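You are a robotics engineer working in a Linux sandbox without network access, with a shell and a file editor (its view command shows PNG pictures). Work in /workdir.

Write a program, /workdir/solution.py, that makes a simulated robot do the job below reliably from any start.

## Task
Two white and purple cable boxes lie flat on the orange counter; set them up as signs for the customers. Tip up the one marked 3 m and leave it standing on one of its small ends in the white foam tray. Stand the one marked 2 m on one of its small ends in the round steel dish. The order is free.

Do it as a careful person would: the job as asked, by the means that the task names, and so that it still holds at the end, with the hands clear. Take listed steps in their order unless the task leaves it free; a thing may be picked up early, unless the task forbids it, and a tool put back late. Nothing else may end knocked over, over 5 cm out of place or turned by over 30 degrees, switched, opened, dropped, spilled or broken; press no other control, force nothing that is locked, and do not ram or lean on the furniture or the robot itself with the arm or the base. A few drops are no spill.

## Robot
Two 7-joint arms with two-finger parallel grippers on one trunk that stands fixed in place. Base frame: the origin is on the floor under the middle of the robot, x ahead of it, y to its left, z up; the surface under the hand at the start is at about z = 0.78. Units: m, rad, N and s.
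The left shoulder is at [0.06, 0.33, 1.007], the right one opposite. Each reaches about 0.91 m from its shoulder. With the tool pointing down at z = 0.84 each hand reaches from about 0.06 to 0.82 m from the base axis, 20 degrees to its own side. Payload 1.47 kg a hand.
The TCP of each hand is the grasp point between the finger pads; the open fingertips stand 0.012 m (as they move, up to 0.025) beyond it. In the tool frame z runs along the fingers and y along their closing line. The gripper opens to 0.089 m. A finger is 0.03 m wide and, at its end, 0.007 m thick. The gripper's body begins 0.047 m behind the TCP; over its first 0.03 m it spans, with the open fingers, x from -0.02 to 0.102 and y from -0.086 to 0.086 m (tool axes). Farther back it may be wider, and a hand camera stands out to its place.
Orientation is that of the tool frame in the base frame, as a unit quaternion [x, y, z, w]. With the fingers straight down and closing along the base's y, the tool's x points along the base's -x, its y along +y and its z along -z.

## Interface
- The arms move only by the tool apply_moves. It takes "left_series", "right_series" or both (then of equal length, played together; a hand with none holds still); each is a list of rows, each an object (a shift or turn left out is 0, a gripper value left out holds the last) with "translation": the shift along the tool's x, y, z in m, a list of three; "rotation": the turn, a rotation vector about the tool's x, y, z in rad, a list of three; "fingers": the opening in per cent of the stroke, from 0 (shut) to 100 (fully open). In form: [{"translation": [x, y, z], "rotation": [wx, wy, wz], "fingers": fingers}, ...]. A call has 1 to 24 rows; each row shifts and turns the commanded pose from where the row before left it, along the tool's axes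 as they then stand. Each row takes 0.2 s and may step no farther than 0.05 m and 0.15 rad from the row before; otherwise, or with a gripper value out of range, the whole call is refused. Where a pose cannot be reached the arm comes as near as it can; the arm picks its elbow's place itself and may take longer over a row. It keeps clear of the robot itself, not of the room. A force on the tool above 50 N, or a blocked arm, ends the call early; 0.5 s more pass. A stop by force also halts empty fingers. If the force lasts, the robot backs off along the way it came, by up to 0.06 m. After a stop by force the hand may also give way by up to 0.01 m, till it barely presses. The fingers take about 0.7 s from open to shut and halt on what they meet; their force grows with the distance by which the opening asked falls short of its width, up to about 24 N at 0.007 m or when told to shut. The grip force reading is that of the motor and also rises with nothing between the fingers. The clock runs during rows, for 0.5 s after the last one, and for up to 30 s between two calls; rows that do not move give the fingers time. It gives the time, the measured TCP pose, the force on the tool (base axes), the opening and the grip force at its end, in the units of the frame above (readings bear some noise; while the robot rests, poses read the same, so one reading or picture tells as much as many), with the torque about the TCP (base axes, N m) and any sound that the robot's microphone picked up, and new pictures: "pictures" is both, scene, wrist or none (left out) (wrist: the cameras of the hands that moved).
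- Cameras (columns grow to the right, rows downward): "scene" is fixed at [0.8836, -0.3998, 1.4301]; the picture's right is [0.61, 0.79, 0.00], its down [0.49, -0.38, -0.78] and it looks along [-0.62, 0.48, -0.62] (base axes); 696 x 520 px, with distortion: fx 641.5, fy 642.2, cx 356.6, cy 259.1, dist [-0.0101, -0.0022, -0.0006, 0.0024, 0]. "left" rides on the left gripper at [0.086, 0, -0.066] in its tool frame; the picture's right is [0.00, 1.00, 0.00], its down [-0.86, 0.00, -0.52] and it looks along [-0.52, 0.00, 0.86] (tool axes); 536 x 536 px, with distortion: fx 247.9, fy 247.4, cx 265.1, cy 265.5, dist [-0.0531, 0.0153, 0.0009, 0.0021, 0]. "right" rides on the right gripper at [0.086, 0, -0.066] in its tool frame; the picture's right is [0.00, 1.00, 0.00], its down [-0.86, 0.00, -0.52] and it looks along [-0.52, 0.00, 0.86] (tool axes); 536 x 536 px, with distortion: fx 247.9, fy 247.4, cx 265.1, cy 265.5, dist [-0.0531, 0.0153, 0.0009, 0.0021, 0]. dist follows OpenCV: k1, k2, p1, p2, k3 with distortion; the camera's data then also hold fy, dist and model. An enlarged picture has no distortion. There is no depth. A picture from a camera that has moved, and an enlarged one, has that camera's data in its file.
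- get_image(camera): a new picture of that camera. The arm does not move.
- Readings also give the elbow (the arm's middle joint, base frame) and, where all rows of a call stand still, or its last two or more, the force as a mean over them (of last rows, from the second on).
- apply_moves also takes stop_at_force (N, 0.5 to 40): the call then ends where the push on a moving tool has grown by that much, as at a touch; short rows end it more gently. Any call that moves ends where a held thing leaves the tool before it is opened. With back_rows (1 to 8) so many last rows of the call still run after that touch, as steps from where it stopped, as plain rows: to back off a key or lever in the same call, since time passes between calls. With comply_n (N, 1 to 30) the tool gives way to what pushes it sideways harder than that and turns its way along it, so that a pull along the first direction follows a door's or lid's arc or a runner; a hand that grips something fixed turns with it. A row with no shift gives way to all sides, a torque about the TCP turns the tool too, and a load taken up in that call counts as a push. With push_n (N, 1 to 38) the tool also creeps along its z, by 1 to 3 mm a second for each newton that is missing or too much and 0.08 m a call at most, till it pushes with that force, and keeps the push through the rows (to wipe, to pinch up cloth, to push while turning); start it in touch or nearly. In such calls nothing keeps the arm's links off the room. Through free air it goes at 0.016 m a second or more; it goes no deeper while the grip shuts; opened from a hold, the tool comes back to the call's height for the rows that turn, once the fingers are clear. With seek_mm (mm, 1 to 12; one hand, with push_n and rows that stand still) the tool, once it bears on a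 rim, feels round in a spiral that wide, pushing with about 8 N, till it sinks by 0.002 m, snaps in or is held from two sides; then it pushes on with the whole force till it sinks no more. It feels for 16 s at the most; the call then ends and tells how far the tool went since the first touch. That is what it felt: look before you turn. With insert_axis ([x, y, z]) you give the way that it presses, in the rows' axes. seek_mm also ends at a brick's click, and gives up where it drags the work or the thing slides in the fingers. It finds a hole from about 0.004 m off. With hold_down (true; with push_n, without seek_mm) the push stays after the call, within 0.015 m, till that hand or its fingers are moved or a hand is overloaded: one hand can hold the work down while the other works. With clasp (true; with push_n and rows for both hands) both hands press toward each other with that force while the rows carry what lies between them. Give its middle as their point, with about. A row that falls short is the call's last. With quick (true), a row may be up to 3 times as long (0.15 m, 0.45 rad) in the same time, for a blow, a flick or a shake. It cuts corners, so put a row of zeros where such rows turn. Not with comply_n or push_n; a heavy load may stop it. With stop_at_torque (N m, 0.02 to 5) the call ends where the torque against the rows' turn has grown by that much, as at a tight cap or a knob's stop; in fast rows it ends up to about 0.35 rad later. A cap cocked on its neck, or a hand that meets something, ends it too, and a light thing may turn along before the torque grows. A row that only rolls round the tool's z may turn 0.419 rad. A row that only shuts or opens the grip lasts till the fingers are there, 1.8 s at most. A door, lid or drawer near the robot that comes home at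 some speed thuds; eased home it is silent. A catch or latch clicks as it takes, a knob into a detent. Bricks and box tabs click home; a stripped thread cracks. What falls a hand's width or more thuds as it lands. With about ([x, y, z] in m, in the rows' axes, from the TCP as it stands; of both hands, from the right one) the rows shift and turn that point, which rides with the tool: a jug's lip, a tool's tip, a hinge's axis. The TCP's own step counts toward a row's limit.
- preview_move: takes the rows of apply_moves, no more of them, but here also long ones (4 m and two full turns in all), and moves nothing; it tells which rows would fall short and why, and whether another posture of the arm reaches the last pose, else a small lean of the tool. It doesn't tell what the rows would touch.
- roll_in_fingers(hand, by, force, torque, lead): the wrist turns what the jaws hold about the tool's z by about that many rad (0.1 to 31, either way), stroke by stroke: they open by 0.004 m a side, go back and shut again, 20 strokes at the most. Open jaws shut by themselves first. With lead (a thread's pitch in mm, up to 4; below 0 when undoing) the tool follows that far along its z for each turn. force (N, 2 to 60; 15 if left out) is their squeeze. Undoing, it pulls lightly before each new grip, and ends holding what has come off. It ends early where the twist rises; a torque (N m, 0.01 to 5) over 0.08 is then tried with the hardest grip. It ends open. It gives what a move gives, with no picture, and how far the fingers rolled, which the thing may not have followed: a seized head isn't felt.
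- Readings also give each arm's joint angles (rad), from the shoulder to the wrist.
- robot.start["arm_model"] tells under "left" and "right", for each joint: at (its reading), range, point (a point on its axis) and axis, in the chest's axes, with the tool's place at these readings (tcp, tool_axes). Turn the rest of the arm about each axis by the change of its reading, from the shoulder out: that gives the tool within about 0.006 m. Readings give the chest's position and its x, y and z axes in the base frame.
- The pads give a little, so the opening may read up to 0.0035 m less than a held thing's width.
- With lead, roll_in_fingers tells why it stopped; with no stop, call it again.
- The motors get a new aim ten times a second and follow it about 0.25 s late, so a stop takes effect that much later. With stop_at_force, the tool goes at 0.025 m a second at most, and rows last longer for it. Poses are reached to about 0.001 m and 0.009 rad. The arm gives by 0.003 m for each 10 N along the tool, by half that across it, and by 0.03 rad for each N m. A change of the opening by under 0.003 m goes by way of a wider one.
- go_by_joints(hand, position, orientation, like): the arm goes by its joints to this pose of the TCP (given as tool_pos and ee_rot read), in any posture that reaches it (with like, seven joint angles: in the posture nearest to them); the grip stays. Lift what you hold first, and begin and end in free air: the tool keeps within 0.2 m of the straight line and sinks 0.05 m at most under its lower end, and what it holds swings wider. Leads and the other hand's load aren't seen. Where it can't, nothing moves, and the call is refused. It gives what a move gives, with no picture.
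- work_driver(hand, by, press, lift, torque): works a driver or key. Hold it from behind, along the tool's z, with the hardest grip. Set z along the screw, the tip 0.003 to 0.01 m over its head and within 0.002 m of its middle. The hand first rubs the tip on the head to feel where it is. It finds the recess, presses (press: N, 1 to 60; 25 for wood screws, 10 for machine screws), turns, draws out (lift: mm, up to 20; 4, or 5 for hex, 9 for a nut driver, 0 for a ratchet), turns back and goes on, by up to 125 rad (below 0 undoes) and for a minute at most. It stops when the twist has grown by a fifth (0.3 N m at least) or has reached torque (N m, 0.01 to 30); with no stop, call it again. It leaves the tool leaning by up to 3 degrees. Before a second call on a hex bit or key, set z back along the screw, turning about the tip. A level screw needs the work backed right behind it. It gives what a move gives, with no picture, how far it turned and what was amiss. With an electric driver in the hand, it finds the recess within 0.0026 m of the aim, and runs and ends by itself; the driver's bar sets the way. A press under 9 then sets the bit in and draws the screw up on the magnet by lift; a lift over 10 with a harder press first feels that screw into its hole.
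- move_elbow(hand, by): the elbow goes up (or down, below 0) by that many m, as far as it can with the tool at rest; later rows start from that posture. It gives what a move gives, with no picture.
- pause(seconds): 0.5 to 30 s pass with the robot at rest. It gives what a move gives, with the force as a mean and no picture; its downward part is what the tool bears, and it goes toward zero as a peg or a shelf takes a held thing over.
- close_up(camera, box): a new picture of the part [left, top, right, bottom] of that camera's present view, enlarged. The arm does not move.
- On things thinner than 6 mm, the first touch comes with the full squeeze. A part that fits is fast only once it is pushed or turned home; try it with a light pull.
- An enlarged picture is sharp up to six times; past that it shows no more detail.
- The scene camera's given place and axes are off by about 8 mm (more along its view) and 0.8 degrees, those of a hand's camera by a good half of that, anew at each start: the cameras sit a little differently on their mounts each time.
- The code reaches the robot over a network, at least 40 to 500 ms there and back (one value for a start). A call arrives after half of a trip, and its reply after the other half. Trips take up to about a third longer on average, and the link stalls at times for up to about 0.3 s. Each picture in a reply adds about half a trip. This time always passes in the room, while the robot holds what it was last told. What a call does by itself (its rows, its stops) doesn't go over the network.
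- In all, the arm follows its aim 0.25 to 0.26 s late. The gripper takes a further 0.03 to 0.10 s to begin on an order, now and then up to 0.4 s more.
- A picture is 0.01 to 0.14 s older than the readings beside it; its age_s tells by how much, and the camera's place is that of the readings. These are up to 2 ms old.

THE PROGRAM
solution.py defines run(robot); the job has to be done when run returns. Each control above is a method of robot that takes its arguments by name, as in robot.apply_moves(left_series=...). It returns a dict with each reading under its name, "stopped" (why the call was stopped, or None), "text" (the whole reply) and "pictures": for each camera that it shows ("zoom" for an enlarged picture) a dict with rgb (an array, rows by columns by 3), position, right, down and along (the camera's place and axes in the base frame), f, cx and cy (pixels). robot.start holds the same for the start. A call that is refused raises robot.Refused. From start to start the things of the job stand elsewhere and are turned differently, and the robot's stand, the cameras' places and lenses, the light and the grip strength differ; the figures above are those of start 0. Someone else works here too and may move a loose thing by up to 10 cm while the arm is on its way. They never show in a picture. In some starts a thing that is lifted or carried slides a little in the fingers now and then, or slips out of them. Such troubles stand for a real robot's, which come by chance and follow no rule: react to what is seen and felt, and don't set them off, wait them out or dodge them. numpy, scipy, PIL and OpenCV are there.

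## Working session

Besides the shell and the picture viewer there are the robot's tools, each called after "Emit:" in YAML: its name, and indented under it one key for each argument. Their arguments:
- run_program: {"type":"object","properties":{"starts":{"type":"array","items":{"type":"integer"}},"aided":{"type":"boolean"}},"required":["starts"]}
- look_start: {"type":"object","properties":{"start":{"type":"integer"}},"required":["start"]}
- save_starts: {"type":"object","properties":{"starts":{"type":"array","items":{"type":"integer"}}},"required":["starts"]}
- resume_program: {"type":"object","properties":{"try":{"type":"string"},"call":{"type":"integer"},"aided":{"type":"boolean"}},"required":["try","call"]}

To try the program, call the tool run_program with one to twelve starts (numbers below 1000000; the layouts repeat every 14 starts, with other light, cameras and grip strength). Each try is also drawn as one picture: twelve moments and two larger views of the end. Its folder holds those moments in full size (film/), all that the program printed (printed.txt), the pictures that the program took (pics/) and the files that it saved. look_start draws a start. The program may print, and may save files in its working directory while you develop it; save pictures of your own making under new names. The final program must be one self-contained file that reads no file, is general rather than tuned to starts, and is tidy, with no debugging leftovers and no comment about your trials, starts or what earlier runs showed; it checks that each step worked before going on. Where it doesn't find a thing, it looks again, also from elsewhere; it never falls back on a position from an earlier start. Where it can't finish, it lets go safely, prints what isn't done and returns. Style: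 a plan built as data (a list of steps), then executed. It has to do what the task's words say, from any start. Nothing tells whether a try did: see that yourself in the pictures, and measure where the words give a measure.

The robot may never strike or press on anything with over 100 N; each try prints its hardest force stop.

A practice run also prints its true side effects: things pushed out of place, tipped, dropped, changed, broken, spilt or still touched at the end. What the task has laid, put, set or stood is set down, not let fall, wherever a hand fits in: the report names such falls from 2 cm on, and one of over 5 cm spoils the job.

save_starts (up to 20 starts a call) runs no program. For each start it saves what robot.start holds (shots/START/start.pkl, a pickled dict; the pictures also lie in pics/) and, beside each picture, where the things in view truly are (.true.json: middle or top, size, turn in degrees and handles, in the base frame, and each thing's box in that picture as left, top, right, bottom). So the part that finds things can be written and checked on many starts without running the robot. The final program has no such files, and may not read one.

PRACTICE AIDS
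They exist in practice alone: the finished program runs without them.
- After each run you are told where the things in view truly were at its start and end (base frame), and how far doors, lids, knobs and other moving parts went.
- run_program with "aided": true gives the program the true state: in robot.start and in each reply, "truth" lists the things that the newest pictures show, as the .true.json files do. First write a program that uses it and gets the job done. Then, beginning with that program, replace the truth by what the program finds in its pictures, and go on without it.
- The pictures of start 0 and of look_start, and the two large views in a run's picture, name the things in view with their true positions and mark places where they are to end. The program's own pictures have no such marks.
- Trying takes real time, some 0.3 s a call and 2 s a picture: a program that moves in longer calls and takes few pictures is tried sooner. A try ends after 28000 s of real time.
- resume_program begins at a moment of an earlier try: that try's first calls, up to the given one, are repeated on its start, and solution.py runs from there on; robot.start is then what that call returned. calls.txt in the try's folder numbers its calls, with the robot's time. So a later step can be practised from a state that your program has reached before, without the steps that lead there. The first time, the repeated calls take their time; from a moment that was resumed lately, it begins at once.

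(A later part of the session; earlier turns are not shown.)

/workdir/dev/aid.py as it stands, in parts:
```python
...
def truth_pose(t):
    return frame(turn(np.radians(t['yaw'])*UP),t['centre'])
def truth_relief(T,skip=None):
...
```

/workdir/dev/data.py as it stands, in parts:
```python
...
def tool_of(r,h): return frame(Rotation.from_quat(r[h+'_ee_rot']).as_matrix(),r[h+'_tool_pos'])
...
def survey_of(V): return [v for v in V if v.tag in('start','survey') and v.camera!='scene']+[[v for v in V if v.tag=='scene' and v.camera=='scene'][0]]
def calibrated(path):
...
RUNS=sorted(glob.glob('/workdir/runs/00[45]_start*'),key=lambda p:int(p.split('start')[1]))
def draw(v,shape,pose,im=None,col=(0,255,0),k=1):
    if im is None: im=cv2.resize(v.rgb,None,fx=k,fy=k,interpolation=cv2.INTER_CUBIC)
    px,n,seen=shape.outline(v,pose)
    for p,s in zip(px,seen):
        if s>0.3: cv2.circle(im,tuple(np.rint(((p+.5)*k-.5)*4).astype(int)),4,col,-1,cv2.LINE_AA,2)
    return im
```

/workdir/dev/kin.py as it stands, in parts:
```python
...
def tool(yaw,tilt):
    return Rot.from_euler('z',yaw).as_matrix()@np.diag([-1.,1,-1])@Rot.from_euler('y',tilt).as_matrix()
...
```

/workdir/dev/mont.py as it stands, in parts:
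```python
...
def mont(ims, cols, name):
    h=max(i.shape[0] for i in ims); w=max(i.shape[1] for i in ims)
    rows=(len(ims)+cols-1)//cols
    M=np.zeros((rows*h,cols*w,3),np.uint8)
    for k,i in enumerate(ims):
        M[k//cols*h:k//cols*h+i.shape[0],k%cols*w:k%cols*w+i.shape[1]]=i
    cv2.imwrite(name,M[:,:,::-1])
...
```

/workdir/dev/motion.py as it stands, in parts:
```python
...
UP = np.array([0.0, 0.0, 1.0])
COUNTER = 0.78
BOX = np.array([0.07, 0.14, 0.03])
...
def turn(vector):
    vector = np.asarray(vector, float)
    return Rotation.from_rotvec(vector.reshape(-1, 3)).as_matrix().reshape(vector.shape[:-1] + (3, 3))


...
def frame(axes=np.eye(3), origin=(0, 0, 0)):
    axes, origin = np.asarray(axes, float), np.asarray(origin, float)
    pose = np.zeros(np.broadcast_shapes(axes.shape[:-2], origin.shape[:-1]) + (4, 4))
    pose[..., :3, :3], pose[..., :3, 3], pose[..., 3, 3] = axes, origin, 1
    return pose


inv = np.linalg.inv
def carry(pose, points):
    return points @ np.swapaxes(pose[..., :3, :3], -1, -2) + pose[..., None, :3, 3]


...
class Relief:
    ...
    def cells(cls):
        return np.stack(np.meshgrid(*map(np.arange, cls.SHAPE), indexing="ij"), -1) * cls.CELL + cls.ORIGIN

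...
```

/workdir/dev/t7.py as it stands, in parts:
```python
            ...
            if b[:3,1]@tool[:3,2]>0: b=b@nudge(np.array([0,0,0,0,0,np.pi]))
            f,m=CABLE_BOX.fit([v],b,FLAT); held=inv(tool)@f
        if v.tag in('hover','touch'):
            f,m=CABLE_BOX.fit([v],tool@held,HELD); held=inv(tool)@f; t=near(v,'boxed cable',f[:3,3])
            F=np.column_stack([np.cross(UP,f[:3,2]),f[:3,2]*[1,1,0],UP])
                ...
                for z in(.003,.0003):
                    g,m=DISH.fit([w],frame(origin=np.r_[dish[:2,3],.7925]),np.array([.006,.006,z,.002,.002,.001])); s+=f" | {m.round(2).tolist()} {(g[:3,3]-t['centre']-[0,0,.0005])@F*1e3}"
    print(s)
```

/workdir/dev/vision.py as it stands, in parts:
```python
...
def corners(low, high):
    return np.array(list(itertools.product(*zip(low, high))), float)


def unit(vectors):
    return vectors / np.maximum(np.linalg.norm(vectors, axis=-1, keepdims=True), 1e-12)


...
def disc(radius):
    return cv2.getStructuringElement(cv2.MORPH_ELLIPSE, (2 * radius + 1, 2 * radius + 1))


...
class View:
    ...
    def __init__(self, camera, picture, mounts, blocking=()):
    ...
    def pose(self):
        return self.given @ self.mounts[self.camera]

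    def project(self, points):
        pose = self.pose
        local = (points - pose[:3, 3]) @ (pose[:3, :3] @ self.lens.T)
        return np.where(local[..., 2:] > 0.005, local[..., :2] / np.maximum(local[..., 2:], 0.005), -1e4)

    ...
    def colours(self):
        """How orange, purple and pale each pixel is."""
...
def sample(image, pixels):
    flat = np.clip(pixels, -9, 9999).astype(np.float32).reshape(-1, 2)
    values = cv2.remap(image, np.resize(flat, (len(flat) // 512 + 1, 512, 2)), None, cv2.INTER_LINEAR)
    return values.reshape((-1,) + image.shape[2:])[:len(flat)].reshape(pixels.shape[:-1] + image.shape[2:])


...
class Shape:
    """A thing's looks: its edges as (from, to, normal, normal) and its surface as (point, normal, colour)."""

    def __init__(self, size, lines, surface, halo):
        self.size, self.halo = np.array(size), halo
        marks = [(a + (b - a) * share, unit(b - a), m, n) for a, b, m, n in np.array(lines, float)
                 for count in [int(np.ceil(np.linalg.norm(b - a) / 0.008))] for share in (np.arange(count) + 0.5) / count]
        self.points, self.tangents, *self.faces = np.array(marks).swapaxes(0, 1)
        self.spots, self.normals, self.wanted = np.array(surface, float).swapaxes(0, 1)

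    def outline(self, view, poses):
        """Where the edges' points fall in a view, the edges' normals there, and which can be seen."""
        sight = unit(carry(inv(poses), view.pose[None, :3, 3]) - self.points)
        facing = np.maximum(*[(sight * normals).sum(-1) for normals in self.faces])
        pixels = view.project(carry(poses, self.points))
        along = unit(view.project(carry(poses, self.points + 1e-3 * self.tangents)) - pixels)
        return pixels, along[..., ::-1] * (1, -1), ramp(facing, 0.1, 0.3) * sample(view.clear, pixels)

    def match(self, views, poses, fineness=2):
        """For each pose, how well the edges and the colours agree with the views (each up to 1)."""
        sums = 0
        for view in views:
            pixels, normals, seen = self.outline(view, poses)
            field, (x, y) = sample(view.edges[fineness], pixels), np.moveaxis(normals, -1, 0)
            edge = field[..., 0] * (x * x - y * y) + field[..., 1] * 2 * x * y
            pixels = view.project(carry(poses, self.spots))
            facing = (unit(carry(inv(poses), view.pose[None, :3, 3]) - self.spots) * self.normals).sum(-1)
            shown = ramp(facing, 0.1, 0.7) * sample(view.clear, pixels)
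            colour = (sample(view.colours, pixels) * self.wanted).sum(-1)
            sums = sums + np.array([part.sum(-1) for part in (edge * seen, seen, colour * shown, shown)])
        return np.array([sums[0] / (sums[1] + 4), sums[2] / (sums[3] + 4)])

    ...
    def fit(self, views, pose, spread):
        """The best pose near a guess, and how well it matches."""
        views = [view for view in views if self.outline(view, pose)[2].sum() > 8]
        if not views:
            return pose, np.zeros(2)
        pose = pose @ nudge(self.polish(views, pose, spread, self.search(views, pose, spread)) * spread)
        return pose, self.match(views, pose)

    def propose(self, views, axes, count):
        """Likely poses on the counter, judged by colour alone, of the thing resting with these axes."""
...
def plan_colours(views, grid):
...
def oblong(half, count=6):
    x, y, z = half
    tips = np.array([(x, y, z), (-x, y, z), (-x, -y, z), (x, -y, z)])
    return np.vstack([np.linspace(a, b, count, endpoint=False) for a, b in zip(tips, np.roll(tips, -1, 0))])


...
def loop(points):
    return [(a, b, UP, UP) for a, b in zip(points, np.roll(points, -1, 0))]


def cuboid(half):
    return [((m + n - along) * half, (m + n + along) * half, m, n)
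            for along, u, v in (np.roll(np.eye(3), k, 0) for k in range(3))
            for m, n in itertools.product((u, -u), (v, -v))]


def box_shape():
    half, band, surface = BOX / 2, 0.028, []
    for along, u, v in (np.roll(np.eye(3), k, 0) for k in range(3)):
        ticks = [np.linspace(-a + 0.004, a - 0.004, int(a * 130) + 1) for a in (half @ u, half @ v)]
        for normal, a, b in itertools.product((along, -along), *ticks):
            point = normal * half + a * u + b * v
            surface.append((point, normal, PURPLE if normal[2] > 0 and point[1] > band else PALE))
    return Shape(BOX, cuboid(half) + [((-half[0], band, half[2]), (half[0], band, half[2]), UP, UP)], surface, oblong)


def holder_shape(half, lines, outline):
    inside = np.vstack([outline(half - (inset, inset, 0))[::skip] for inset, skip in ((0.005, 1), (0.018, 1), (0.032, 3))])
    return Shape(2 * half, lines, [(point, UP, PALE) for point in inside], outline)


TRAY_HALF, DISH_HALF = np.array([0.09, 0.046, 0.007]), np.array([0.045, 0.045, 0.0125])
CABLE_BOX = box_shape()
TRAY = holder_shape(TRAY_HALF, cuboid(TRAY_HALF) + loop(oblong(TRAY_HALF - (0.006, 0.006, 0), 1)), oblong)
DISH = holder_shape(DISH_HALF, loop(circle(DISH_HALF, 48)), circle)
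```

```bash
cd /workdir/dev; python - <<'E'
s=open('vision.py').read()
s=s.replace('''def box_shape():''','''def face_picture(view, box, xs, ys):
    """The printed face as seen from straight ahead, its points, and which of them the view shows."""
    points = np.stack(np.broadcast_arrays(xs, ys[:, None], BOX[2] / 2), -1)
    pixels = view.project(points @ box[:3, :3].T + box[:3, 3])
    facing = unit(view.pose[:3, 3] - box[:3, 3]) @ box[:3, 2] > 0.4
    return sample(view.smooth, pixels), points, (sample(view.clear, pixels) > 0.99) & facing


def print_lines(view, box):
    """The boldest edges of the print, one for each small square of the face."""
    picture, points, shown = face_picture(view, box, np.arange(-120, 120) / 4000, np.arange(-260, 260) / 4000)
    root = cv2.GaussianBlur(np.sqrt(picture[..., 1]), (0, 0), 1.5)
    slope = np.dstack(np.gradient(root)[::-1] + (0 * root,)) * shown[..., None]
    strength, lines = np.linalg.norm(slope, axis=2), []
    for i, j in itertools.product(*(range(0, size, 20) for size in root.shape)):
        at = tuple(np.add(np.unravel_index(strength[i:i + 20, j:j + 20].argmax(), (20, 20)), (i, j)))
        if strength[at] > max(0.15, 0.45 * strength.max()):
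            along = 0.001 * np.cross(unit(slope[at]), UP)
            lines.append((points[at] - along, points[at] + along, UP, UP))
    return lines


def box_shape(lines=()):''')
s=s.replace("return Shape(BOX, cuboid(half) + [((-half[0], band, half[2]), (half[0], band, half[2]), UP, UP)], surface, oblong)","lines = [*lines, *cuboid(half), ((-half[0], band, half[2]), (half[0], band, half[2]), UP, UP)]\n    return Shape(BOX, lines, surface, oblong)")
s=s.replace("np.array([0.045, 0.045, 0.0125])","np.array([0.046, 0.046, 0.012])")
open('vision.py','w').write(s)
s=open('t7.py').read()
s=s.replace("held=inv(tool)@f\n        if v.tag in","held=inv(tool)@f; PL=print_lines(v,f); SH=box_shape(PL); s+=f' [{len(PL)}]'\n        if v.tag in").replace("f,m=CABLE_BOX.fit([v],tool@held,HELD)","f,m=SH.fit([v],tool@held,HELD)").replace(".7925",".792").replace("-[0,0,.0005]","")
open('t7.py','w').write(s)
E
python t7.py
```

```text
_start0 [141]
   hover [0.76, 0.8] [-2.5  0.3 -0.1] tilt 90.7/91 roll 0.1
   touch [0.75, 0.8] [-3.   0.1 -0.3] tilt 90.1/90 roll 0.2 [134]
   hover [0.79, 0.81] [-0.7  1.6 -0.9] tilt 89.6/90 roll 0.1 | [0.69, 0.81] [ 0.   2.  -0.8] | [0.68, 0.81] [-0.   2.6 -0.1]
   touch [0.77, 0.71] [-1.2  1.3  0. ] tilt 90.4/90 roll -0.0 | [0.74, 0.46] [-0.4  2.2 -0.8] | [0.73, 0.45] [-0.5  2.9 -0.2]
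_start1 [116]
   hover [0.78, 0.76] [-2.   0.5  1.4] tilt 90.6/90 roll -0.4
   touch [0.79, 0.75] [-1.9  0.7  1.5] tilt 90.8/90 roll 0.1 [136]
   hover [0.8, 0.73] [0.3 0.6 0.6] tilt 90.1/90 roll 0.1 | [0.7, 0.84] [0.3 0.8 0.3] | [0.7, 0.84] [0.3 0.7 0.1]
   touch [0.79, 0.7] [0.3 0.5 0.7] tilt 90.5/90 roll 0.2 | [0.77, 0.59] [0.3 0.8 0.7] | [0.75, 0.57] [0.  0.1 0.2]
_start2 [142]
   hover [0.05, 0.23] [12.2 -1.6 24.7] tilt 22.2/0 roll 0.8 [153]
   hover [0.12, 0.49] [-3.3 -1.7 28.3] tilt 15.6/0 roll 0.5 [135]
   hover [0.75, 0.75] [-0.6 -0.   0.8] tilt 95.4/95 roll 0.2
   touch [0.75, 0.73] [-0.3 -0.5  1.3] tilt 95.9/96 roll 0.3 [113]
   hover [0.78, 0.78] [-0.1 -0.9 -0.1] tilt 93.3/93 roll -0.0 | [0.76, 0.81] [-0.4  0.1 -0.3] | [0.76, 0.81] [-0.4  0.3 -0.1]
   touch [0.77, 0.75] [-0.4 -0.2 -0.1] tilt 93.8/93 roll 0.1 | [0.77, 0.82] [-0.6  0.3 -0.2] | [0.77, 0.82] [-0.6  0.4 -0. ]
_start3 [130]
   hover [0.73, 0.72] [ 0.6 -0.7 -1.1] tilt 94.9/95 roll 0.1
   touch [0.75, 0.72] [ 0.5 -1.1 -0.9] tilt 89.4/89 roll -0.0 [141]
   hover [0.78, 0.79] [ 0.7  0.5 -0.2] tilt 90.6/91 roll 0.3 | [0.74, 0.81] [ 1.   1.5 -0.1] | [0.74, 0.81] [ 1.1  1.5 -0. ]
   touch [0.75, 0.72] [1.  0.2 0.2] tilt 89.9/90 roll 0.3 | [0.75, 0.57] [ 0.4  1.5 -0.1] | [0.75, 0.57] [ 0.4  1.5 -0. ]
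_start4 [130]
   hover [0.77, 0.74] [-0.4  0.6  0.7] tilt 90.1/90 roll 0.4
   touch [0.77, 0.75] [-0.6  1.   0.4] tilt 90.1/90 roll 0.3 [149]
   hover [0.79, 0.78] [ 0.4 -0.6  1.2] tilt 90.0/90 roll 0.4 | [0.72, 0.84] [ 0.6 -0.6  1.4] | [0.63, 0.84] [ 1.4 -2.3  0.2]
   touch [0.76, 0.76] [ 0.2 -1.2  1.7] tilt 90.1/90 roll 0.3 | [0.63, 0.27] [0.4 0.3 1.4] | [0.53, 0.2] [ 0.  -1.5  0.2]
_start5 [123]
   hover [0.79, 0.81] [-1.  -6.3  1.4] tilt 89.4/89 roll -0.0
   touch [0.78, 0.75] [-1.5 -6.1  2.1] tilt 90.6/91 roll -0.1 [148]
   hover [0.81, 0.73] [-2.4 -4.5 -0.1] tilt 89.9/90 roll 0.2 | [0.75, 0.84] [-2.2 -3.6  0.7] | [0.75, 0.84] [-2.2 -3.9  0.1]
   touch [0.78, 0.68] [-2.2 -4.4 -0.1] tilt 90.0/90 roll 0.2 | [0.75, 0.62] [-2.  -3.4  0.5] | [0.75, 0.62] [-2.1 -3.7  0.2]
_start6 [143]
   hover [0.77, 0.83] [-2.1  1.2  0.8] tilt 93.2/94 roll 0.5
   touch [0.76, 0.85] [-1.6  1.3  1.3] tilt 89.8/90 roll 0.3 [138]
   hover [0.77, 0.82] [0.3 0.6 1.6] tilt 93.4/94 roll 0.3 | [0.73, 0.85] [1.2 1.7 1.3] | [0.72, 0.86] [1.3 0.8 0.1]
   touch [0.77, 0.8] [0.8 0.5 1.3] tilt 88.1/88 roll 0.3 | [0.75, 0.62] [0.2 1.9 1.6] | [0.68, 0.6] [-0.4  0.4  0. ]
_start7 [124]
   hover [0.79, 0.8] [-0.2 -0.9 -0. ] tilt 90.2/90 roll 0.4
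   touch [0.79, 0.8] [-0.4 -1.4 -0.4] tilt 90.1/90 roll 0.3 [103]
   hover [0.77, 0.79] [ 0.4 -0.9 -0. ] tilt 90.4/90 roll 0.2 | [0.76, 0.86] [ 0.3 -1.  -1.1] | [0.76, 0.86] [ 0.1 -0.3 -0. ]
   touch [0.76, 0.69] [-0.  -1.4 -0.9] tilt 91.0/91 roll 0.3 | [0.78, 0.69] [ 0.8 -0.6 -0.8] | [0.77, 0.71] [ 0.7 -0.1 -0.2]
_start8 [153]
   hover [0.76, 0.77] [-0.3 -0.4 -0.6] tilt 94.9/95 roll 0.2
   touch [0.76, 0.77] [-1.2 -0.4 -1.1] tilt 90.2/90 roll -0.0 [146]
   hover [0.78, 0.8] [ 0.8 -4.1  2.5] tilt 90.0/90 roll 0.6 | [0.68, 0.8] [ 1.3 -3.3  2.2] | [0.57, 0.8] [ 0.3 -5.2  0. ]
   touch [0.77, 0.76] [ 0.3 -3.7  2.1] tilt 90.3/90 roll 0.6 | [0.7, 0.48] [ 0.9 -2.8  2.6] | [0.6, 0.41] [-0.1 -6.1  0.1]
_start9 [130]
   hover [0.77, 0.75] [-0.1 -0.7 -0.6] tilt 89.9/90 roll 0.4
   touch [0.76, 0.75] [ 0.9 -0.8 -0.4] tilt 90.1/90 roll 0.3 [141]
   hover [0.77, 0.79] [ 1.1 -0.6  1.2] tilt 89.9/90 roll 0.9 | [0.73, 0.8] [ 1.3 -0.1  0.9] | [0.73, 0.79] [ 1.4 -0.7  0.1]
   touch [0.76, 0.67] [ 0.7 -0.9  0.6] tilt 90.3/90 roll 0.9 | [0.72, 0.54] [ 0.8 -0.7  0.9] | [0.72, 0.53] [ 0.7 -1.4  0.2]
start10
```

```bash
cd /workdir/dev; cat >> vision.py <<'E'

GLYPHS = {"2": ".#####. ##...## .....## ....### ...###. .###... .##.... ##..... #######",
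          "3": ".#####. ##...## .....## ....##. ..###.. .....## .....## ##...## .#####."}


def digit_votes(views, box):
    """How much the digit on a box's face looks like each glyph, summed over the views that show it."""
    votes = dict.fromkeys(GLYPHS, 0.0)
    for view in views:
        picture, _, shown = face_picture(view, box, np.arange(-32, -13, 0.5) / 1000, np.arange(-7, -30, -0.5) / 1000)
        if shown.all():
            for digit, rows in GLYPHS.items():
                glyph = np.array([[mark == "." for mark in row] for row in rows.split()], np.float32)
                glyph = cv2.GaussianBlur(np.pad(cv2.resize(glyph, (25, 35)), 2, constant_values=1), (0, 0), 1.5)
                votes[digit] += cv2.matchTemplate(picture[..., 1].copy(), glyph, cv2.TM_CCOEFF_NORMED).max()
    return votes
E
cat > t10.py <<'E'
from data import *; from aid import *; from mont import mont
FLAT=np.array([.006,.006,.003,.005,.005,.06]); ims=[]
for p in RUNS:
    V=calibrated(p); S=survey_of(V); T=[t for t in S[-1].truth if t['name']=='boxed cable']
    for q,_ in CABLE_BOX.propose(S,np.eye(3),2):
        b=CABLE_BOX.fit(S,q,FLAT)[0]; k=np.argmin([np.linalg.norm(b[:3,3]-t['centre']) for t in T])
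        d=[digit_votes([v],b) for v in S]; s=' '.join(f"{x['3']-x['2']:+.2f}({max(x.values()):.1f})" for x in d if x['2'])
        for v in V:
            if v.tag=='pre':
                f,m=CABLE_BOX.fit([v],b,FLAT)
                if m[0]>0.75: x=digit_votes([v],f); s+=f" pre {x['3']:.2f} {x['2']:.2f}"
        print(p[-7:],'32'[k],s)
E
python t10.py
```

```text
_start0 2 -0.29(0.8) -0.27(0.7) -0.24(0.8) -0.26(0.8) -0.24(0.8) -0.26(0.8) -0.27(0.8) -0.30(0.8) pre 0.57 0.83
_start0 3 +0.29(0.8) +0.35(0.8) +0.35(0.8) +0.31(0.8) pre 0.85 0.52
_start1 3 +0.28(0.8) +0.32(0.8) -0.01(0.5) +0.30(0.8) +0.34(0.8) +0.31(0.8) +0.36(0.8)
_start1 2 -0.28(0.8) -0.27(0.8) -0.26(0.8) -0.27(0.8) -0.29(0.8) pre 0.57 0.81
_start2 2 -0.26(0.7) -0.27(0.8) -0.31(0.8) -0.25(0.8) -0.25(0.8) -0.25(0.8) -0.28(0.8) pre 0.00 0.00 pre 0.56 0.82
_start2 3 +0.31(0.8) +0.31(0.8) +0.33(0.8) +0.31(0.8) +0.34(0.8) +0.31(0.8) pre 0.85 0.51 pre 0.84 0.51
_start3 2 -0.27(0.8) -0.27(0.8) -0.24(0.7) -0.27(0.8) -0.21(0.6) -0.28(0.8) -0.28(0.8) -0.26(0.8)
_start3 3 +0.28(0.7) +0.31(0.7) +0.32(0.8) +0.31(0.8) +0.26(0.8) +0.32(0.8) +0.28(0.8) +0.24(0.7) pre 0.85 0.52
_start4 2 -0.25(0.7) -0.24(0.7) -0.28(0.8) -0.23(0.8) -0.28(0.8) -0.27(0.8) -0.21(0.8) -0.26(0.7) pre 0.59 0.81
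_start4 3 +0.28(0.6) +0.32(0.8) +0.33(0.8) +0.32(0.9) +0.30(0.8) +0.32(0.8) +0.31(0.7) pre 0.87 0.51
_start5 2 -0.28(0.8) -0.23(0.8) -0.30(0.8) -0.25(0.8) -0.26(0.8) -0.22(0.8) pre 0.58 0.83
_start5 3 +0.31(0.8) +0.33(0.8) +0.34(0.8) +0.32(0.8) +0.28(0.7) pre 0.73 0.46
_start6 2 -0.29(0.7) -0.28(0.7) -0.28(0.8) -0.24(0.8) -0.28(0.8) -0.26(0.8) -0.27(0.8) -0.26(0.8) pre 0.59 0.83
_start6 3 +0.26(0.8) +0.29(0.7) +0.35(0.8) +0.35(0.8) +0.31(0.7)
_start7 2 -0.17(0.6) -0.30(0.8) -0.28(0.8) -0.17(0.6) -0.27(0.8) -0.27(0.8) -0.24(0.8) -0.31(0.8) pre 0.56 0.80
_start7 3 +0.31(0.8) +0.36(0.8) +0.37(0.8) +0.33(0.8) +0.29(0.8) +0.27(0.8) +0.34(0.8) pre 0.85 0.51
_start8 2 -0.27(0.8) -0.27(0.8) -0.28(0.8) -0.18(0.7) -0.30(0.8) -0.28(0.8) -0.15(0.7) -0.25(0.7) pre 0.57 0.82
_start8 3 +0.33(0.8) +0.32(0.8) +0.21(0.7) +0.30(0.8) pre 0.85 0.44
_start9 2 -0.27(0.7) -0.27(0.8) -0.32(0.8) -0.28(0.8) -0.28(0.8) -0.26(0.7)
_start9 3 +0.33(0.8) +0.25(0.7) +0.34(0.8) +0.29(0.8) +0.36(0.8) +0.34(0.8) +0.27(0.8) +0.34(0.7) pre 0.86 0.51
start10 2 -0.26(0.7) -0.27(0.8) -0.32(0.7) -0.26(0.8) -0.32(0.6) -0.27(0.8) -0.26(0.7) -0.25(0.7)
start10 3 +0.20(0.6) +0.29(0.8) +0.31(0.8) +0.33(0.8) +0.24(0.8) +0.30(0.8) +0.24(0.7) +0.29(0.7)
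```

```bash
cd /workdir/dev; cat >> vision.py <<'E'


def carve(views):
    """Heights on the counter: space is free wherever some view sees bare counter through it."""
    ground = np.dstack([Relief.cells(), np.full(Relief.SHAPE, COUNTER)])
    orange = cv2.erode((plan_colours(views, ground)[..., 0] > 0.6).astype(np.uint8), disc(3))
    counter = cv2.fillConvexPoly(np.zeros(Relief.SHAPE, np.float32), cv2.convexHull(cv2.findNonZero(orange)), 1)
    bare = []
    for view in views:
        red, orange = view.rgb[..., 0], view.colours[..., 0] > 0.7
        rough = cv2.morphologyEx(red, cv2.MORPH_GRADIENT, disc(2)) > 0.17 * red
        bare.append((orange & ~rough & (red > 0.62 * np.median(red[orange]))).astype(np.float32))
    heights, standing = ground[..., 2].astype(np.float32), np.ones(Relief.SHAPE, bool)
    for rise in np.arange(0.01, 0.24, 0.012):
        points, free, against = ground + rise * UP, 0, 0
        for view, mask in zip(views, bare):
            pixels, eye = view.project(points), view.pose[:3, 3]
            behind = eye + (points - eye) * (eye[2] - COUNTER) / (eye[2] - COUNTER - rise)
            seen = sample(view.clear, pixels) > 0.99
            free = free + seen * sample(mask, pixels)
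            against = against + seen * sample(counter, ((behind[..., :2] - Relief.ORIGIN) / Relief.CELL)[..., ::-1])
        standing &= (free < 0.7) & (against > 1.5)
        heights[standing] = COUNTER + rise + 0.006
    return heights
E
cat > t11.py <<'E'
from data import *; from aid import *; from mont import mont
ims=[]
for p in RUNS[:9]:
    V=calibrated(p); S=survey_of(V); t0=time.time(); H=carve(S); T=[t for v in S for t in v.truth]
    R=truth_relief(T).heights
    im=cv2.applyColorMap(np.clip((H-COUNTER)/0.15*255,0,255).astype('u1'),cv2.COLORMAP_TURBO)[...,::-1]; im=cv2.resize(im,None,fx=2,fy=2,interpolation=0)
    e=cv2.Canny(cv2.resize(np.clip((R-COUNTER)*20000,0,255).astype('u1'),None,fx=2,fy=2,interpolation=0),50,100)>0; im[e]=255
    ims.append(im[::-1,::-1]); print(round(time.time()-t0,1),end=' ')
mont(ims,3,'g.png')
E
python t11.py
```

```text
2.0 1.6 1.6 1.5 1.7 1.4 1.4 1.4 1.7 
```

View /workdir/dev/g.png

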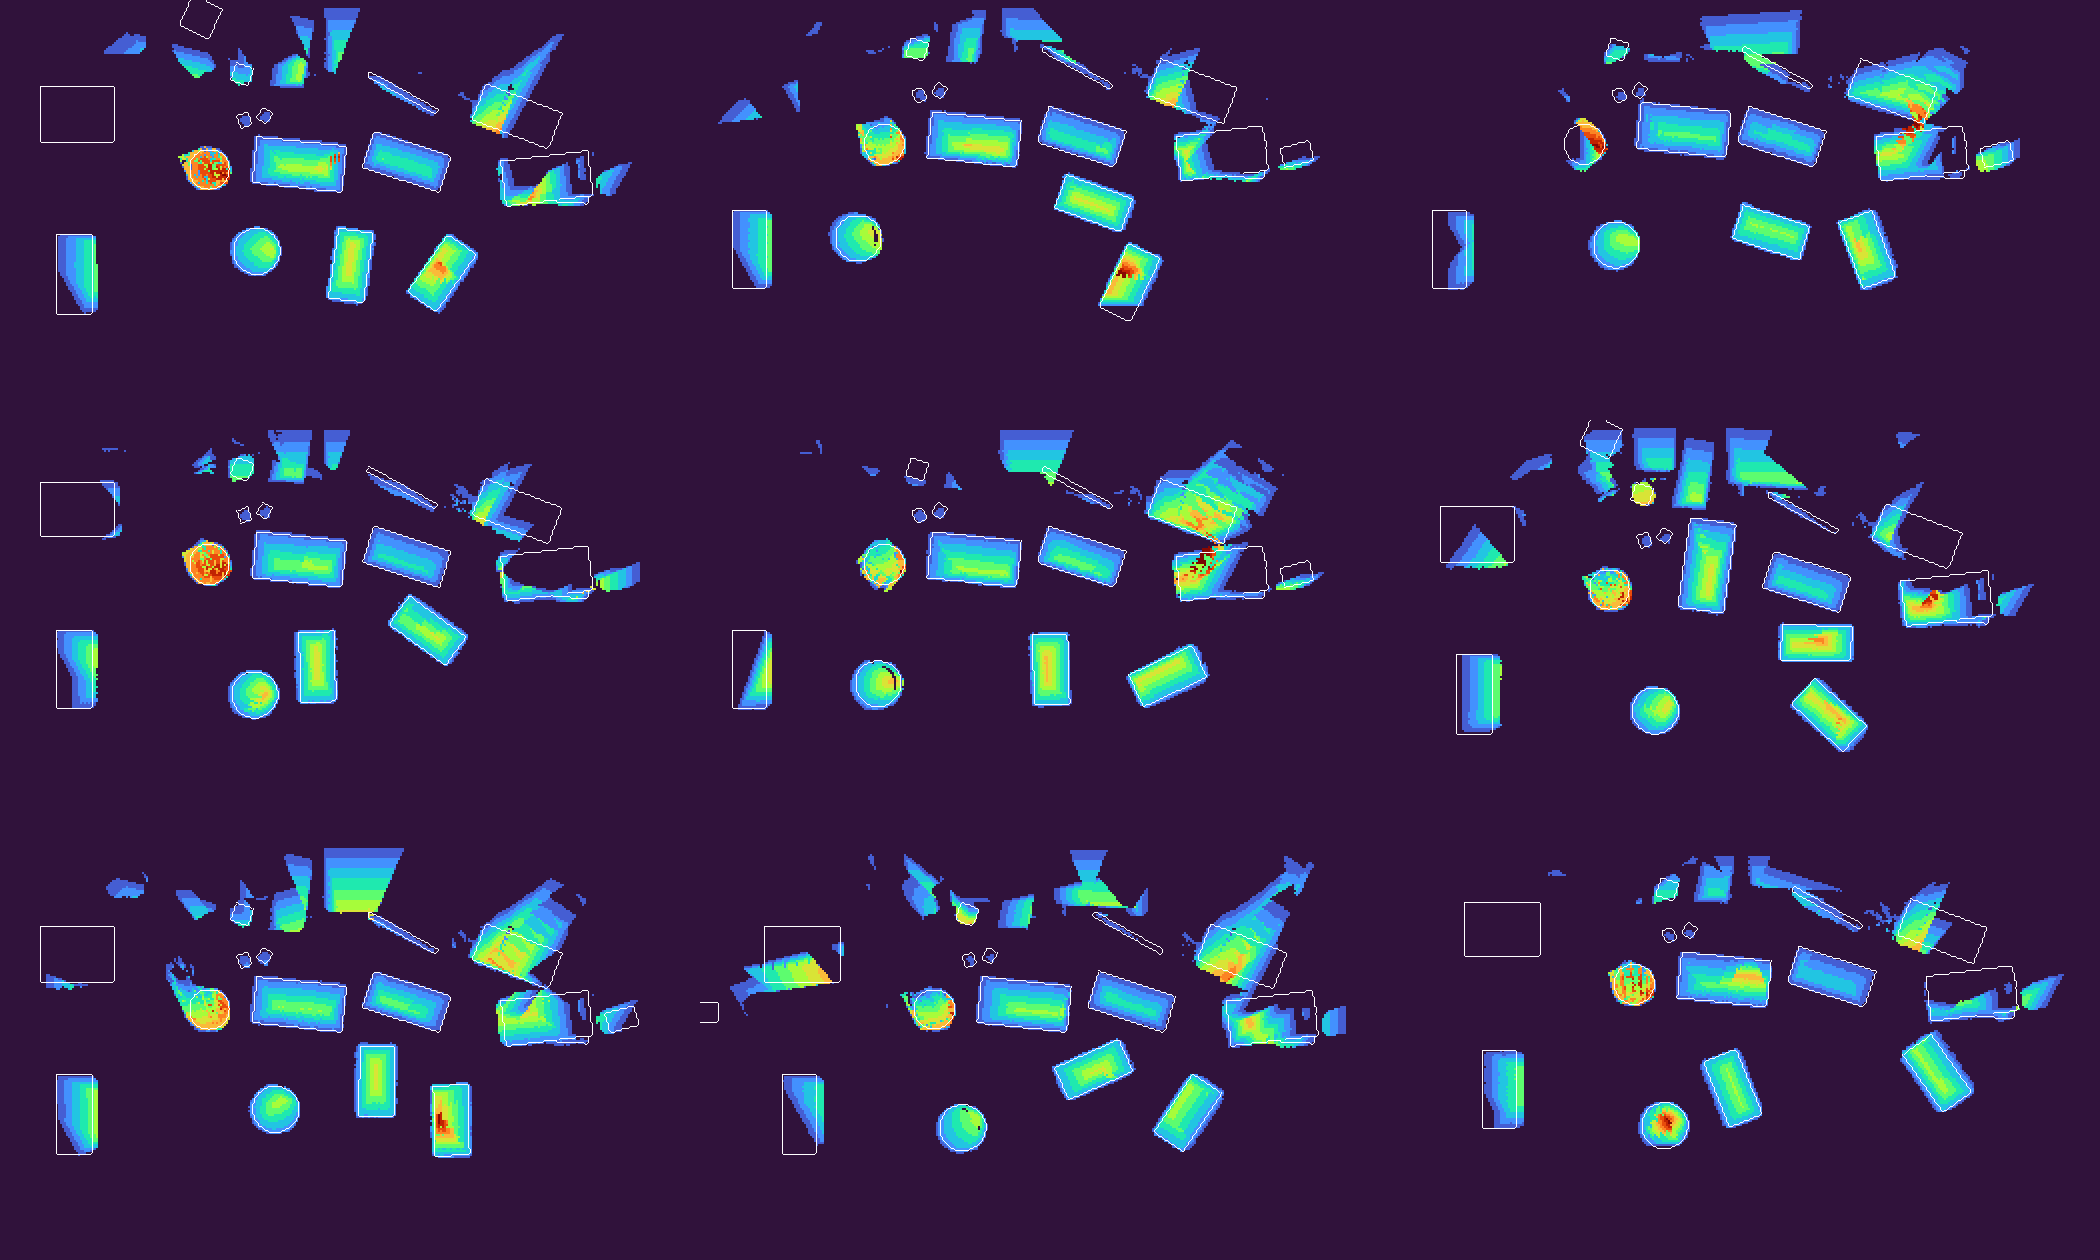

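```bash
cd /workdir/dev; cat > t8.py <<'E'
from data import *; from aid import *; from mont import mont
HOLD=np.array([.006,.006,.003,.002,.002,.03])
ims=[]
for k in (3,4,7,6):
  V=calibrated(RUNS[k]); S=survey_of(V)
  tray=TRAY.fit(S,TRAY.propose(S,np.eye(3),1)[0][0],HOLD)[0]
  v=[v for v in V if v.tag=='hover' and v.camera!='scene'][0]
  t=truth_pose([t for t in v.truth if 'tray' in t['name']][0])
  ims.append(draw(v,TRAY,TRAY.fit([v],tray,HOLD)[0],draw(v,TRAY,t,k=2),(255,0,0),k=2)[0:560])
mont(ims,2,'g.png')
E
python t8.py; cat /workdir/runs/003_start0/printed.txt | grep -i -A3 "fall short" | head -20
```

```text
(no output)
```

View /workdir/dev/g.png

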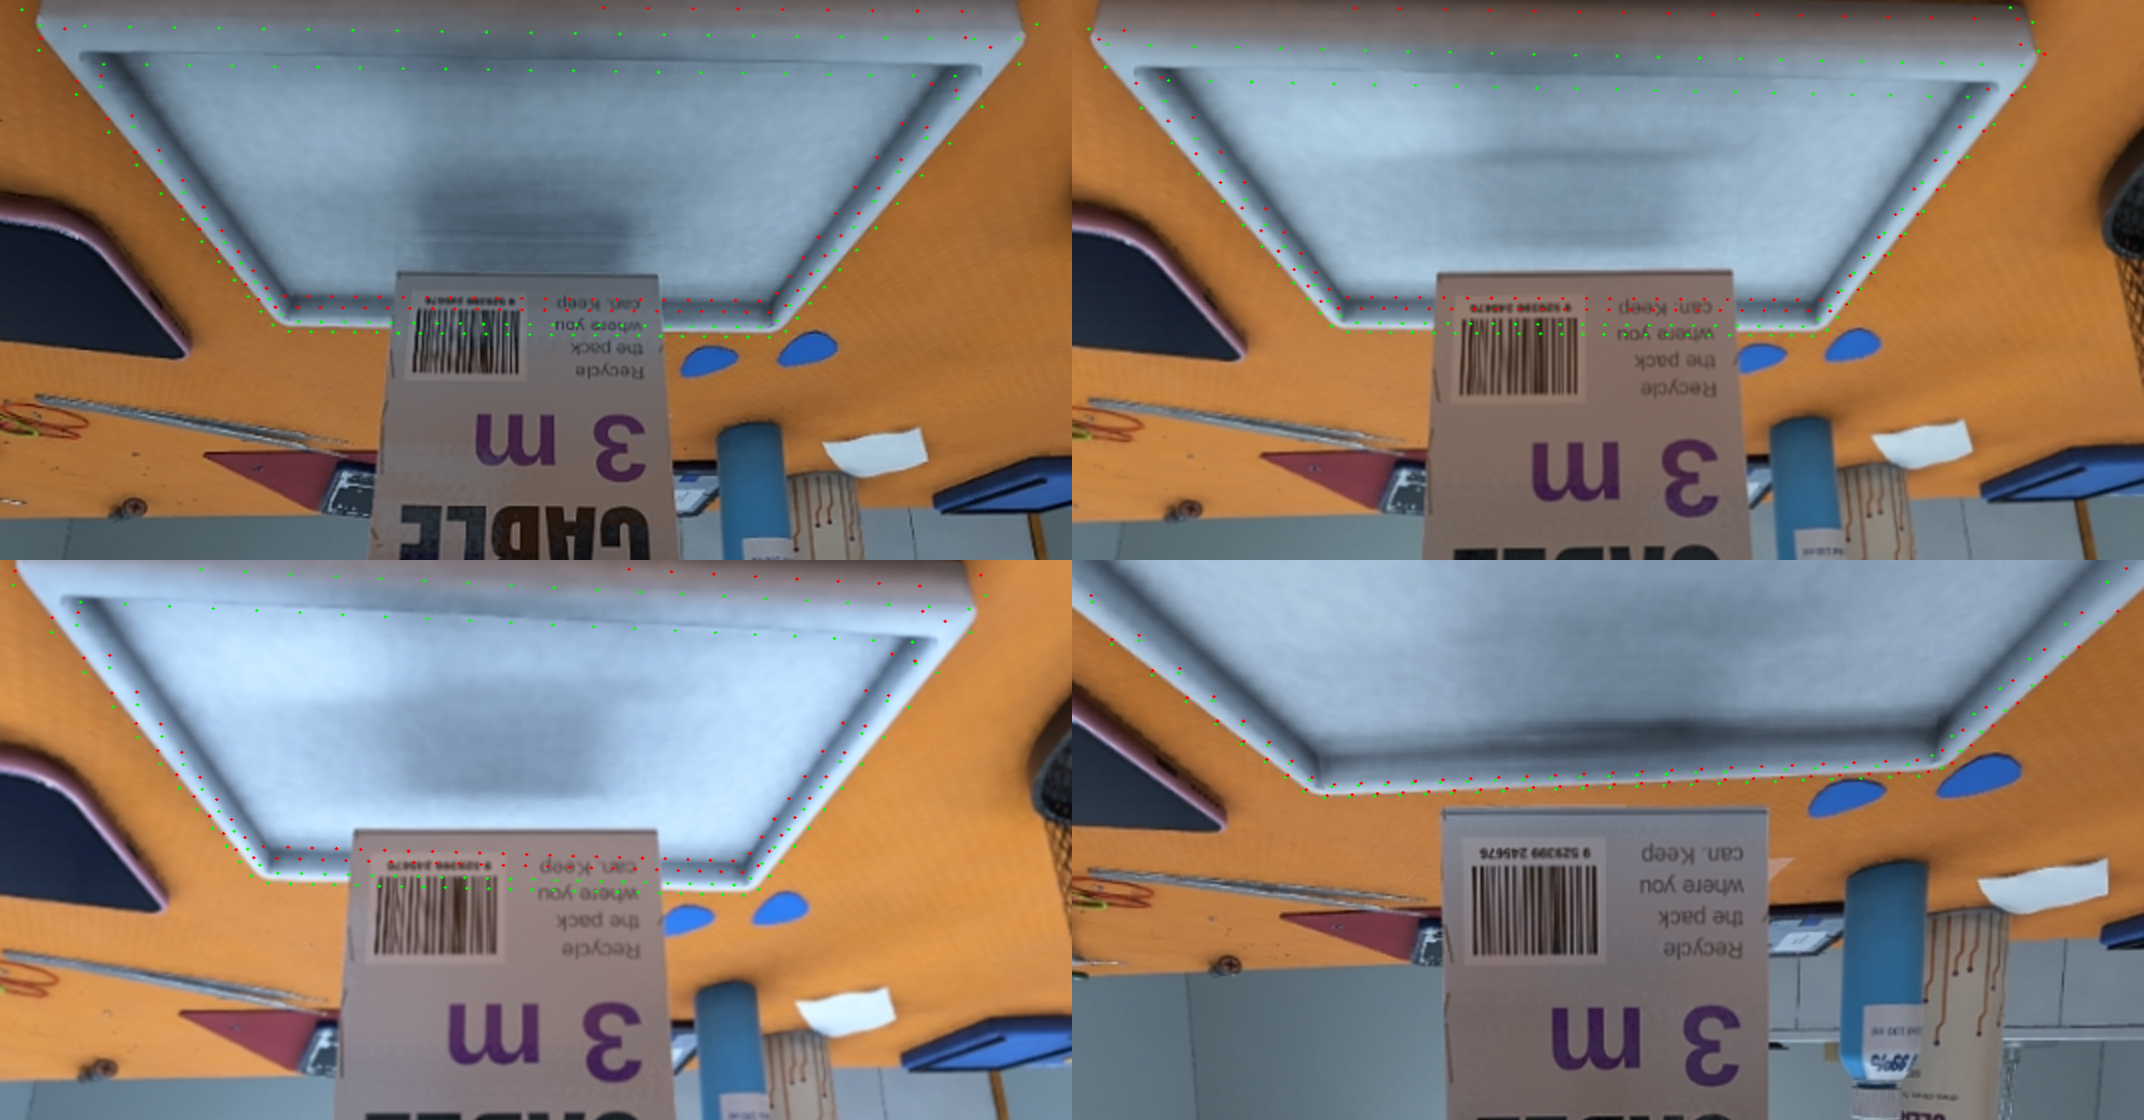

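```bash
cd /workdir/dev; python - <<'E'
s=open('vision.py').read()
s=s.replace("return np.array([sums[0] / (sums[1] + 4), sums[2] / (sums[3] + 4)])","return np.array([sums[0] / (sums[1].mean() + 4), sums[2] / (sums[3].mean() + 4)])")
s=s.replace("""def __init__(self, size, lines, surface, halo):
        self.size, self.halo = np.array(size), halo""","""def __init__(self, size, lines, surface, halo, creased=True):
        self.size, self.halo, self.creased = np.array(size), halo, creased""")
s=s.replace("""        facing = np.maximum(*[(sight * normals).sum(-1) for normals in self.faces])
""","""        first, second = ((sight * normals).sum(-1) for normals in self.faces)
        facing = np.maximum(first, second) * (self.creased | (first * second < 0))
""")
s=s.replace("def holder_shape(half, lines, outline):","def holder_shape(half, lines, outline, creased):").replace("for point in inside], outline)","for point in inside], outline, creased)")
s=s.replace("TRAY = holder_shape(TRAY_HALF, cuboid(TRAY_HALF) + loop(oblong(TRAY_HALF - (0.006, 0.006, 0), 1)), oblong)","TRAY = holder_shape(TRAY_HALF, cuboid(TRAY_HALF - 0.0007), oblong, creased=False)").replace("48)), circle)","48)), circle, creased=True)")
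open('vision.py','w').write(s)
E
cat > t8.py <<'E'
from data import *; from aid import *; from mont import mont
np.set_printoptions(precision=1,suppress=True,linewidth=170)
HOLD=np.array([.006,.006,.002,.002,.002,.03])
for p in RUNS[:10]:
  V=calibrated(p); S=survey_of(V)
  C=[TRAY.fit(S,q,HOLD) for q,_ in TRAY.propose(S,np.eye(3),2)]; tray,m=C[0]
  t=truth_pose([t for t in S[-1].truth if 'tray' in t['name']][0]); s=f"{p[-7:]} {m.round(2).tolist()} {C[1][1].round(2).tolist()} {(tray-t)[:3,3]*1e3}"
  for v in V:
    if v.tag in('hover','touch') and v.camera!='scene':
      tool=tool_of(v.r,v.camera)
      if np.linalg.norm(tool[:2,3]-t[:2,3])>.04: continue
      b=[b for b in v.truth if b['name']=='boxed cable']; b=min(b,key=lambda b:np.linalg.norm(tool[:3,3]-b['centre']))
      B=frame(turn(np.radians(b['yaw'])*UP)@turn([np.radians(b['tilt']),0,0]),b['centre'])
      w=v.behind(carry(B,corners(-BOX/2,BOX/2))); f,m=TRAY.fit([w],tray,HOLD); s+=f" | {v.tag} {m.round(2).tolist()} {(f-t)[:3,3]*1e3}"
  print(s)
E
python t8.py; python t7.py | grep -v "_start" | cut -c1-100 | head -24; grep -l "fall short" /workdir/runs/*/*.txt
```

```text
_start0 [0.87, 0.99] [0.6, 0.45] [1.3 1.3 1.2] | hover [0.65, 0.91] [ 0.9 -0.5 -3.5] | touch [0.78, 0.88] [-0.5  2.7 -0.4]
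_start1 [0.86, 0.99] [0.73, 0.75] [1.8 1.6 1.1] | hover [0.72, 0.91] [-2.3 -1.  -2.1] | touch [0.7, 0.88] [ 0.7 -1.4 -1.1]
_start2 [0.85, 0.99] [0.73, 0.73] [0.3 1.8 0. ] | hover [0.71, 0.91] [ 1.9  3.3 -2.5] | touch [0.73, 0.89] [ 2.   3.3 -1.2]
_start3 [0.86, 0.99] [0.15, 0.62] [1.1 1.  1.1] | hover [0.81, 0.91] [ 1.   0.2 -1.2] | touch [0.78, 0.9] [ 0.1  0.5 -1. ]
_start4 [0.86, 0.99] [0.78, 0.87] [-0.2  1.5  1.8] | hover [0.79, 0.91] [-0.8 -0.   0.4] | touch [0.69, 0.88] [ 1.1  3.5 -2.1]
_start5 [0.84, 0.99] [0.11, 0.69] [-0.7 -1.9 -0.7] | hover [0.77, 0.81] [ 0.6 -5.9  1.7] | touch [0.59, 0.76] [-3.1 -9.7  0.8]
_start6 [0.87, 0.99] [0.67, 0.54] [0.7 1.6 2.3] | hover [0.76, 0.86] [ 2.7 -1.9 -1.3] | touch [0.68, 0.82] [ 2.1  0.4 -2.2]
_start7 [0.87, 0.99] [0.72, 0.54] [0.2 0.7 0.2] | hover [0.64, 0.91] [ 6.1 -2.9 -4. ] | touch [0.74, 0.88] [ 3.1  2.9 -2.9]
_start8 [0.85, 0.99] [0.17, 0.67] [0.  1.1 1. ] | hover [0.72, 0.91] [ 4.5 -3.2 -4.3] | touch [0.76, 0.9] [-0.7  0.2 -1. ]
_start9 [0.86, 0.99] [0.75, 0.77] [0.2 1.3 1. ] | hover [0.72, 0.91] [ 1.5  3.  -4. ] | touch [0.78, 0.88] [ 0.1 -0.  -0.6]
   hover [0.76, 0.8] [-2.5  0.3 -0.1] tilt 90.7/91 roll 0.1
   touch [0.75, 0.8] [-3.   0.1 -0.3] tilt 90.1/90 roll 0.2 [134]
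   hover [0.79, 0.81] [-0.7  1.6 -0.9] tilt 89.7/90 roll 0.1 | [0.65, 0.82] [-0.1  0.8 -0.9] | [0.67
   touch [0.77, 0.71] [-1.2  1.3  0. ] tilt 90.5/90 roll -0.0 | [0.74, 0.44] [-0.4  2.1 -0.8] | [0.7
   hover [0.78, 0.75] [-2.   0.5  1.4] tilt 90.6/90 roll -0.3
   touch [0.79, 0.75] [-1.9  0.7  1.5] tilt 90.8/90 roll 0.1 [136]
   hover [0.8, 0.73] [0.3 0.6 0.6] tilt 90.1/90 roll 0.1 | [0.71, 0.84] [0.3 0.8 0.4] | [0.7, 0.84] 
   touch [0.79, 0.7] [0.3 0.5 0.7] tilt 90.5/90 roll 0.2 | [0.77, 0.59] [0.3 0.8 0.8] | [0.75, 0.57]
   hover [0.07, 0.13] [10.2 -1.3 18.2] tilt 17.8/0 roll 0.7 [153]
   hover [0.1, 0.57] [-4.9  0.6 19.9] tilt 23.1/0 roll 0.6 [135]
   hover [0.75, 0.75] [-0.6 -0.   0.9] tilt 95.4/95 roll 0.2
   touch [0.75, 0.73] [-0.3 -0.5  1.3] tilt 95.9/96 roll 0.3 [113]
   hover [0.78, 0.78] [-0.1 -1.  -0.1] tilt 93.3/93 roll -0.0 | [0.76, 0.81] [-0.4  0.1 -0.4] | [0.7
   touch [0.77, 0.75] [-0.4 -0.2 -0.1] tilt 93.7/93 roll 0.1 | [0.77, 0.82] [-0.6  0.3 -0.1] | [0.77
   hover [0.73, 0.72] [ 0.6 -0.7 -1.1] tilt 95.0/95 roll 0.1
   touch [0.75, 0.72] [ 0.5 -1.1 -0.9] tilt 89.4/89 roll -0.0 [141]
   hover [0.78, 0.79] [ 0.7  0.4 -0.2] tilt 90.5/91 roll 0.3 | [0.74, 0.81] [ 1.1  1.5 -0.1] | [0.74
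   touch [0.75, 0.72] [1.  0.2 0.2] tilt 89.5/90 roll 0.4 | [0.75, 0.56] [ 0.4  1.4 -0.1] | [0.75, 0
   hover [0.77, 0.74] [-0.4  0.6  0.7] tilt 90.1/90 roll 0.4
   touch [0.77, 0.75] [-0.6  1.   0.4] tilt 90.1/90 roll 0.3 [149]
   hover [0.79, 0.78] [ 0.4 -0.6  1.2] tilt 90.0/90 roll 0.4 | [0.72, 0.84] [ 0.6 -0.6  1.4] | [0.66
   touch [0.76, 0.76] [ 0.2 -1.2  1.6] tilt 90.1/90 roll 0.3 | [0.63, 0.27] [0.4 0.2 1.4] | [0.47, 0
   hover [0.79, 0.81] [-1.  -6.4  1.5] tilt 89.4/89 roll -0.0
   touch [0.78, 0.75] [-1.5 -6.1  2.1] tilt 90.6/91 roll -0.1 [148]
/workdir/runs/002_start0/printed.txt
```

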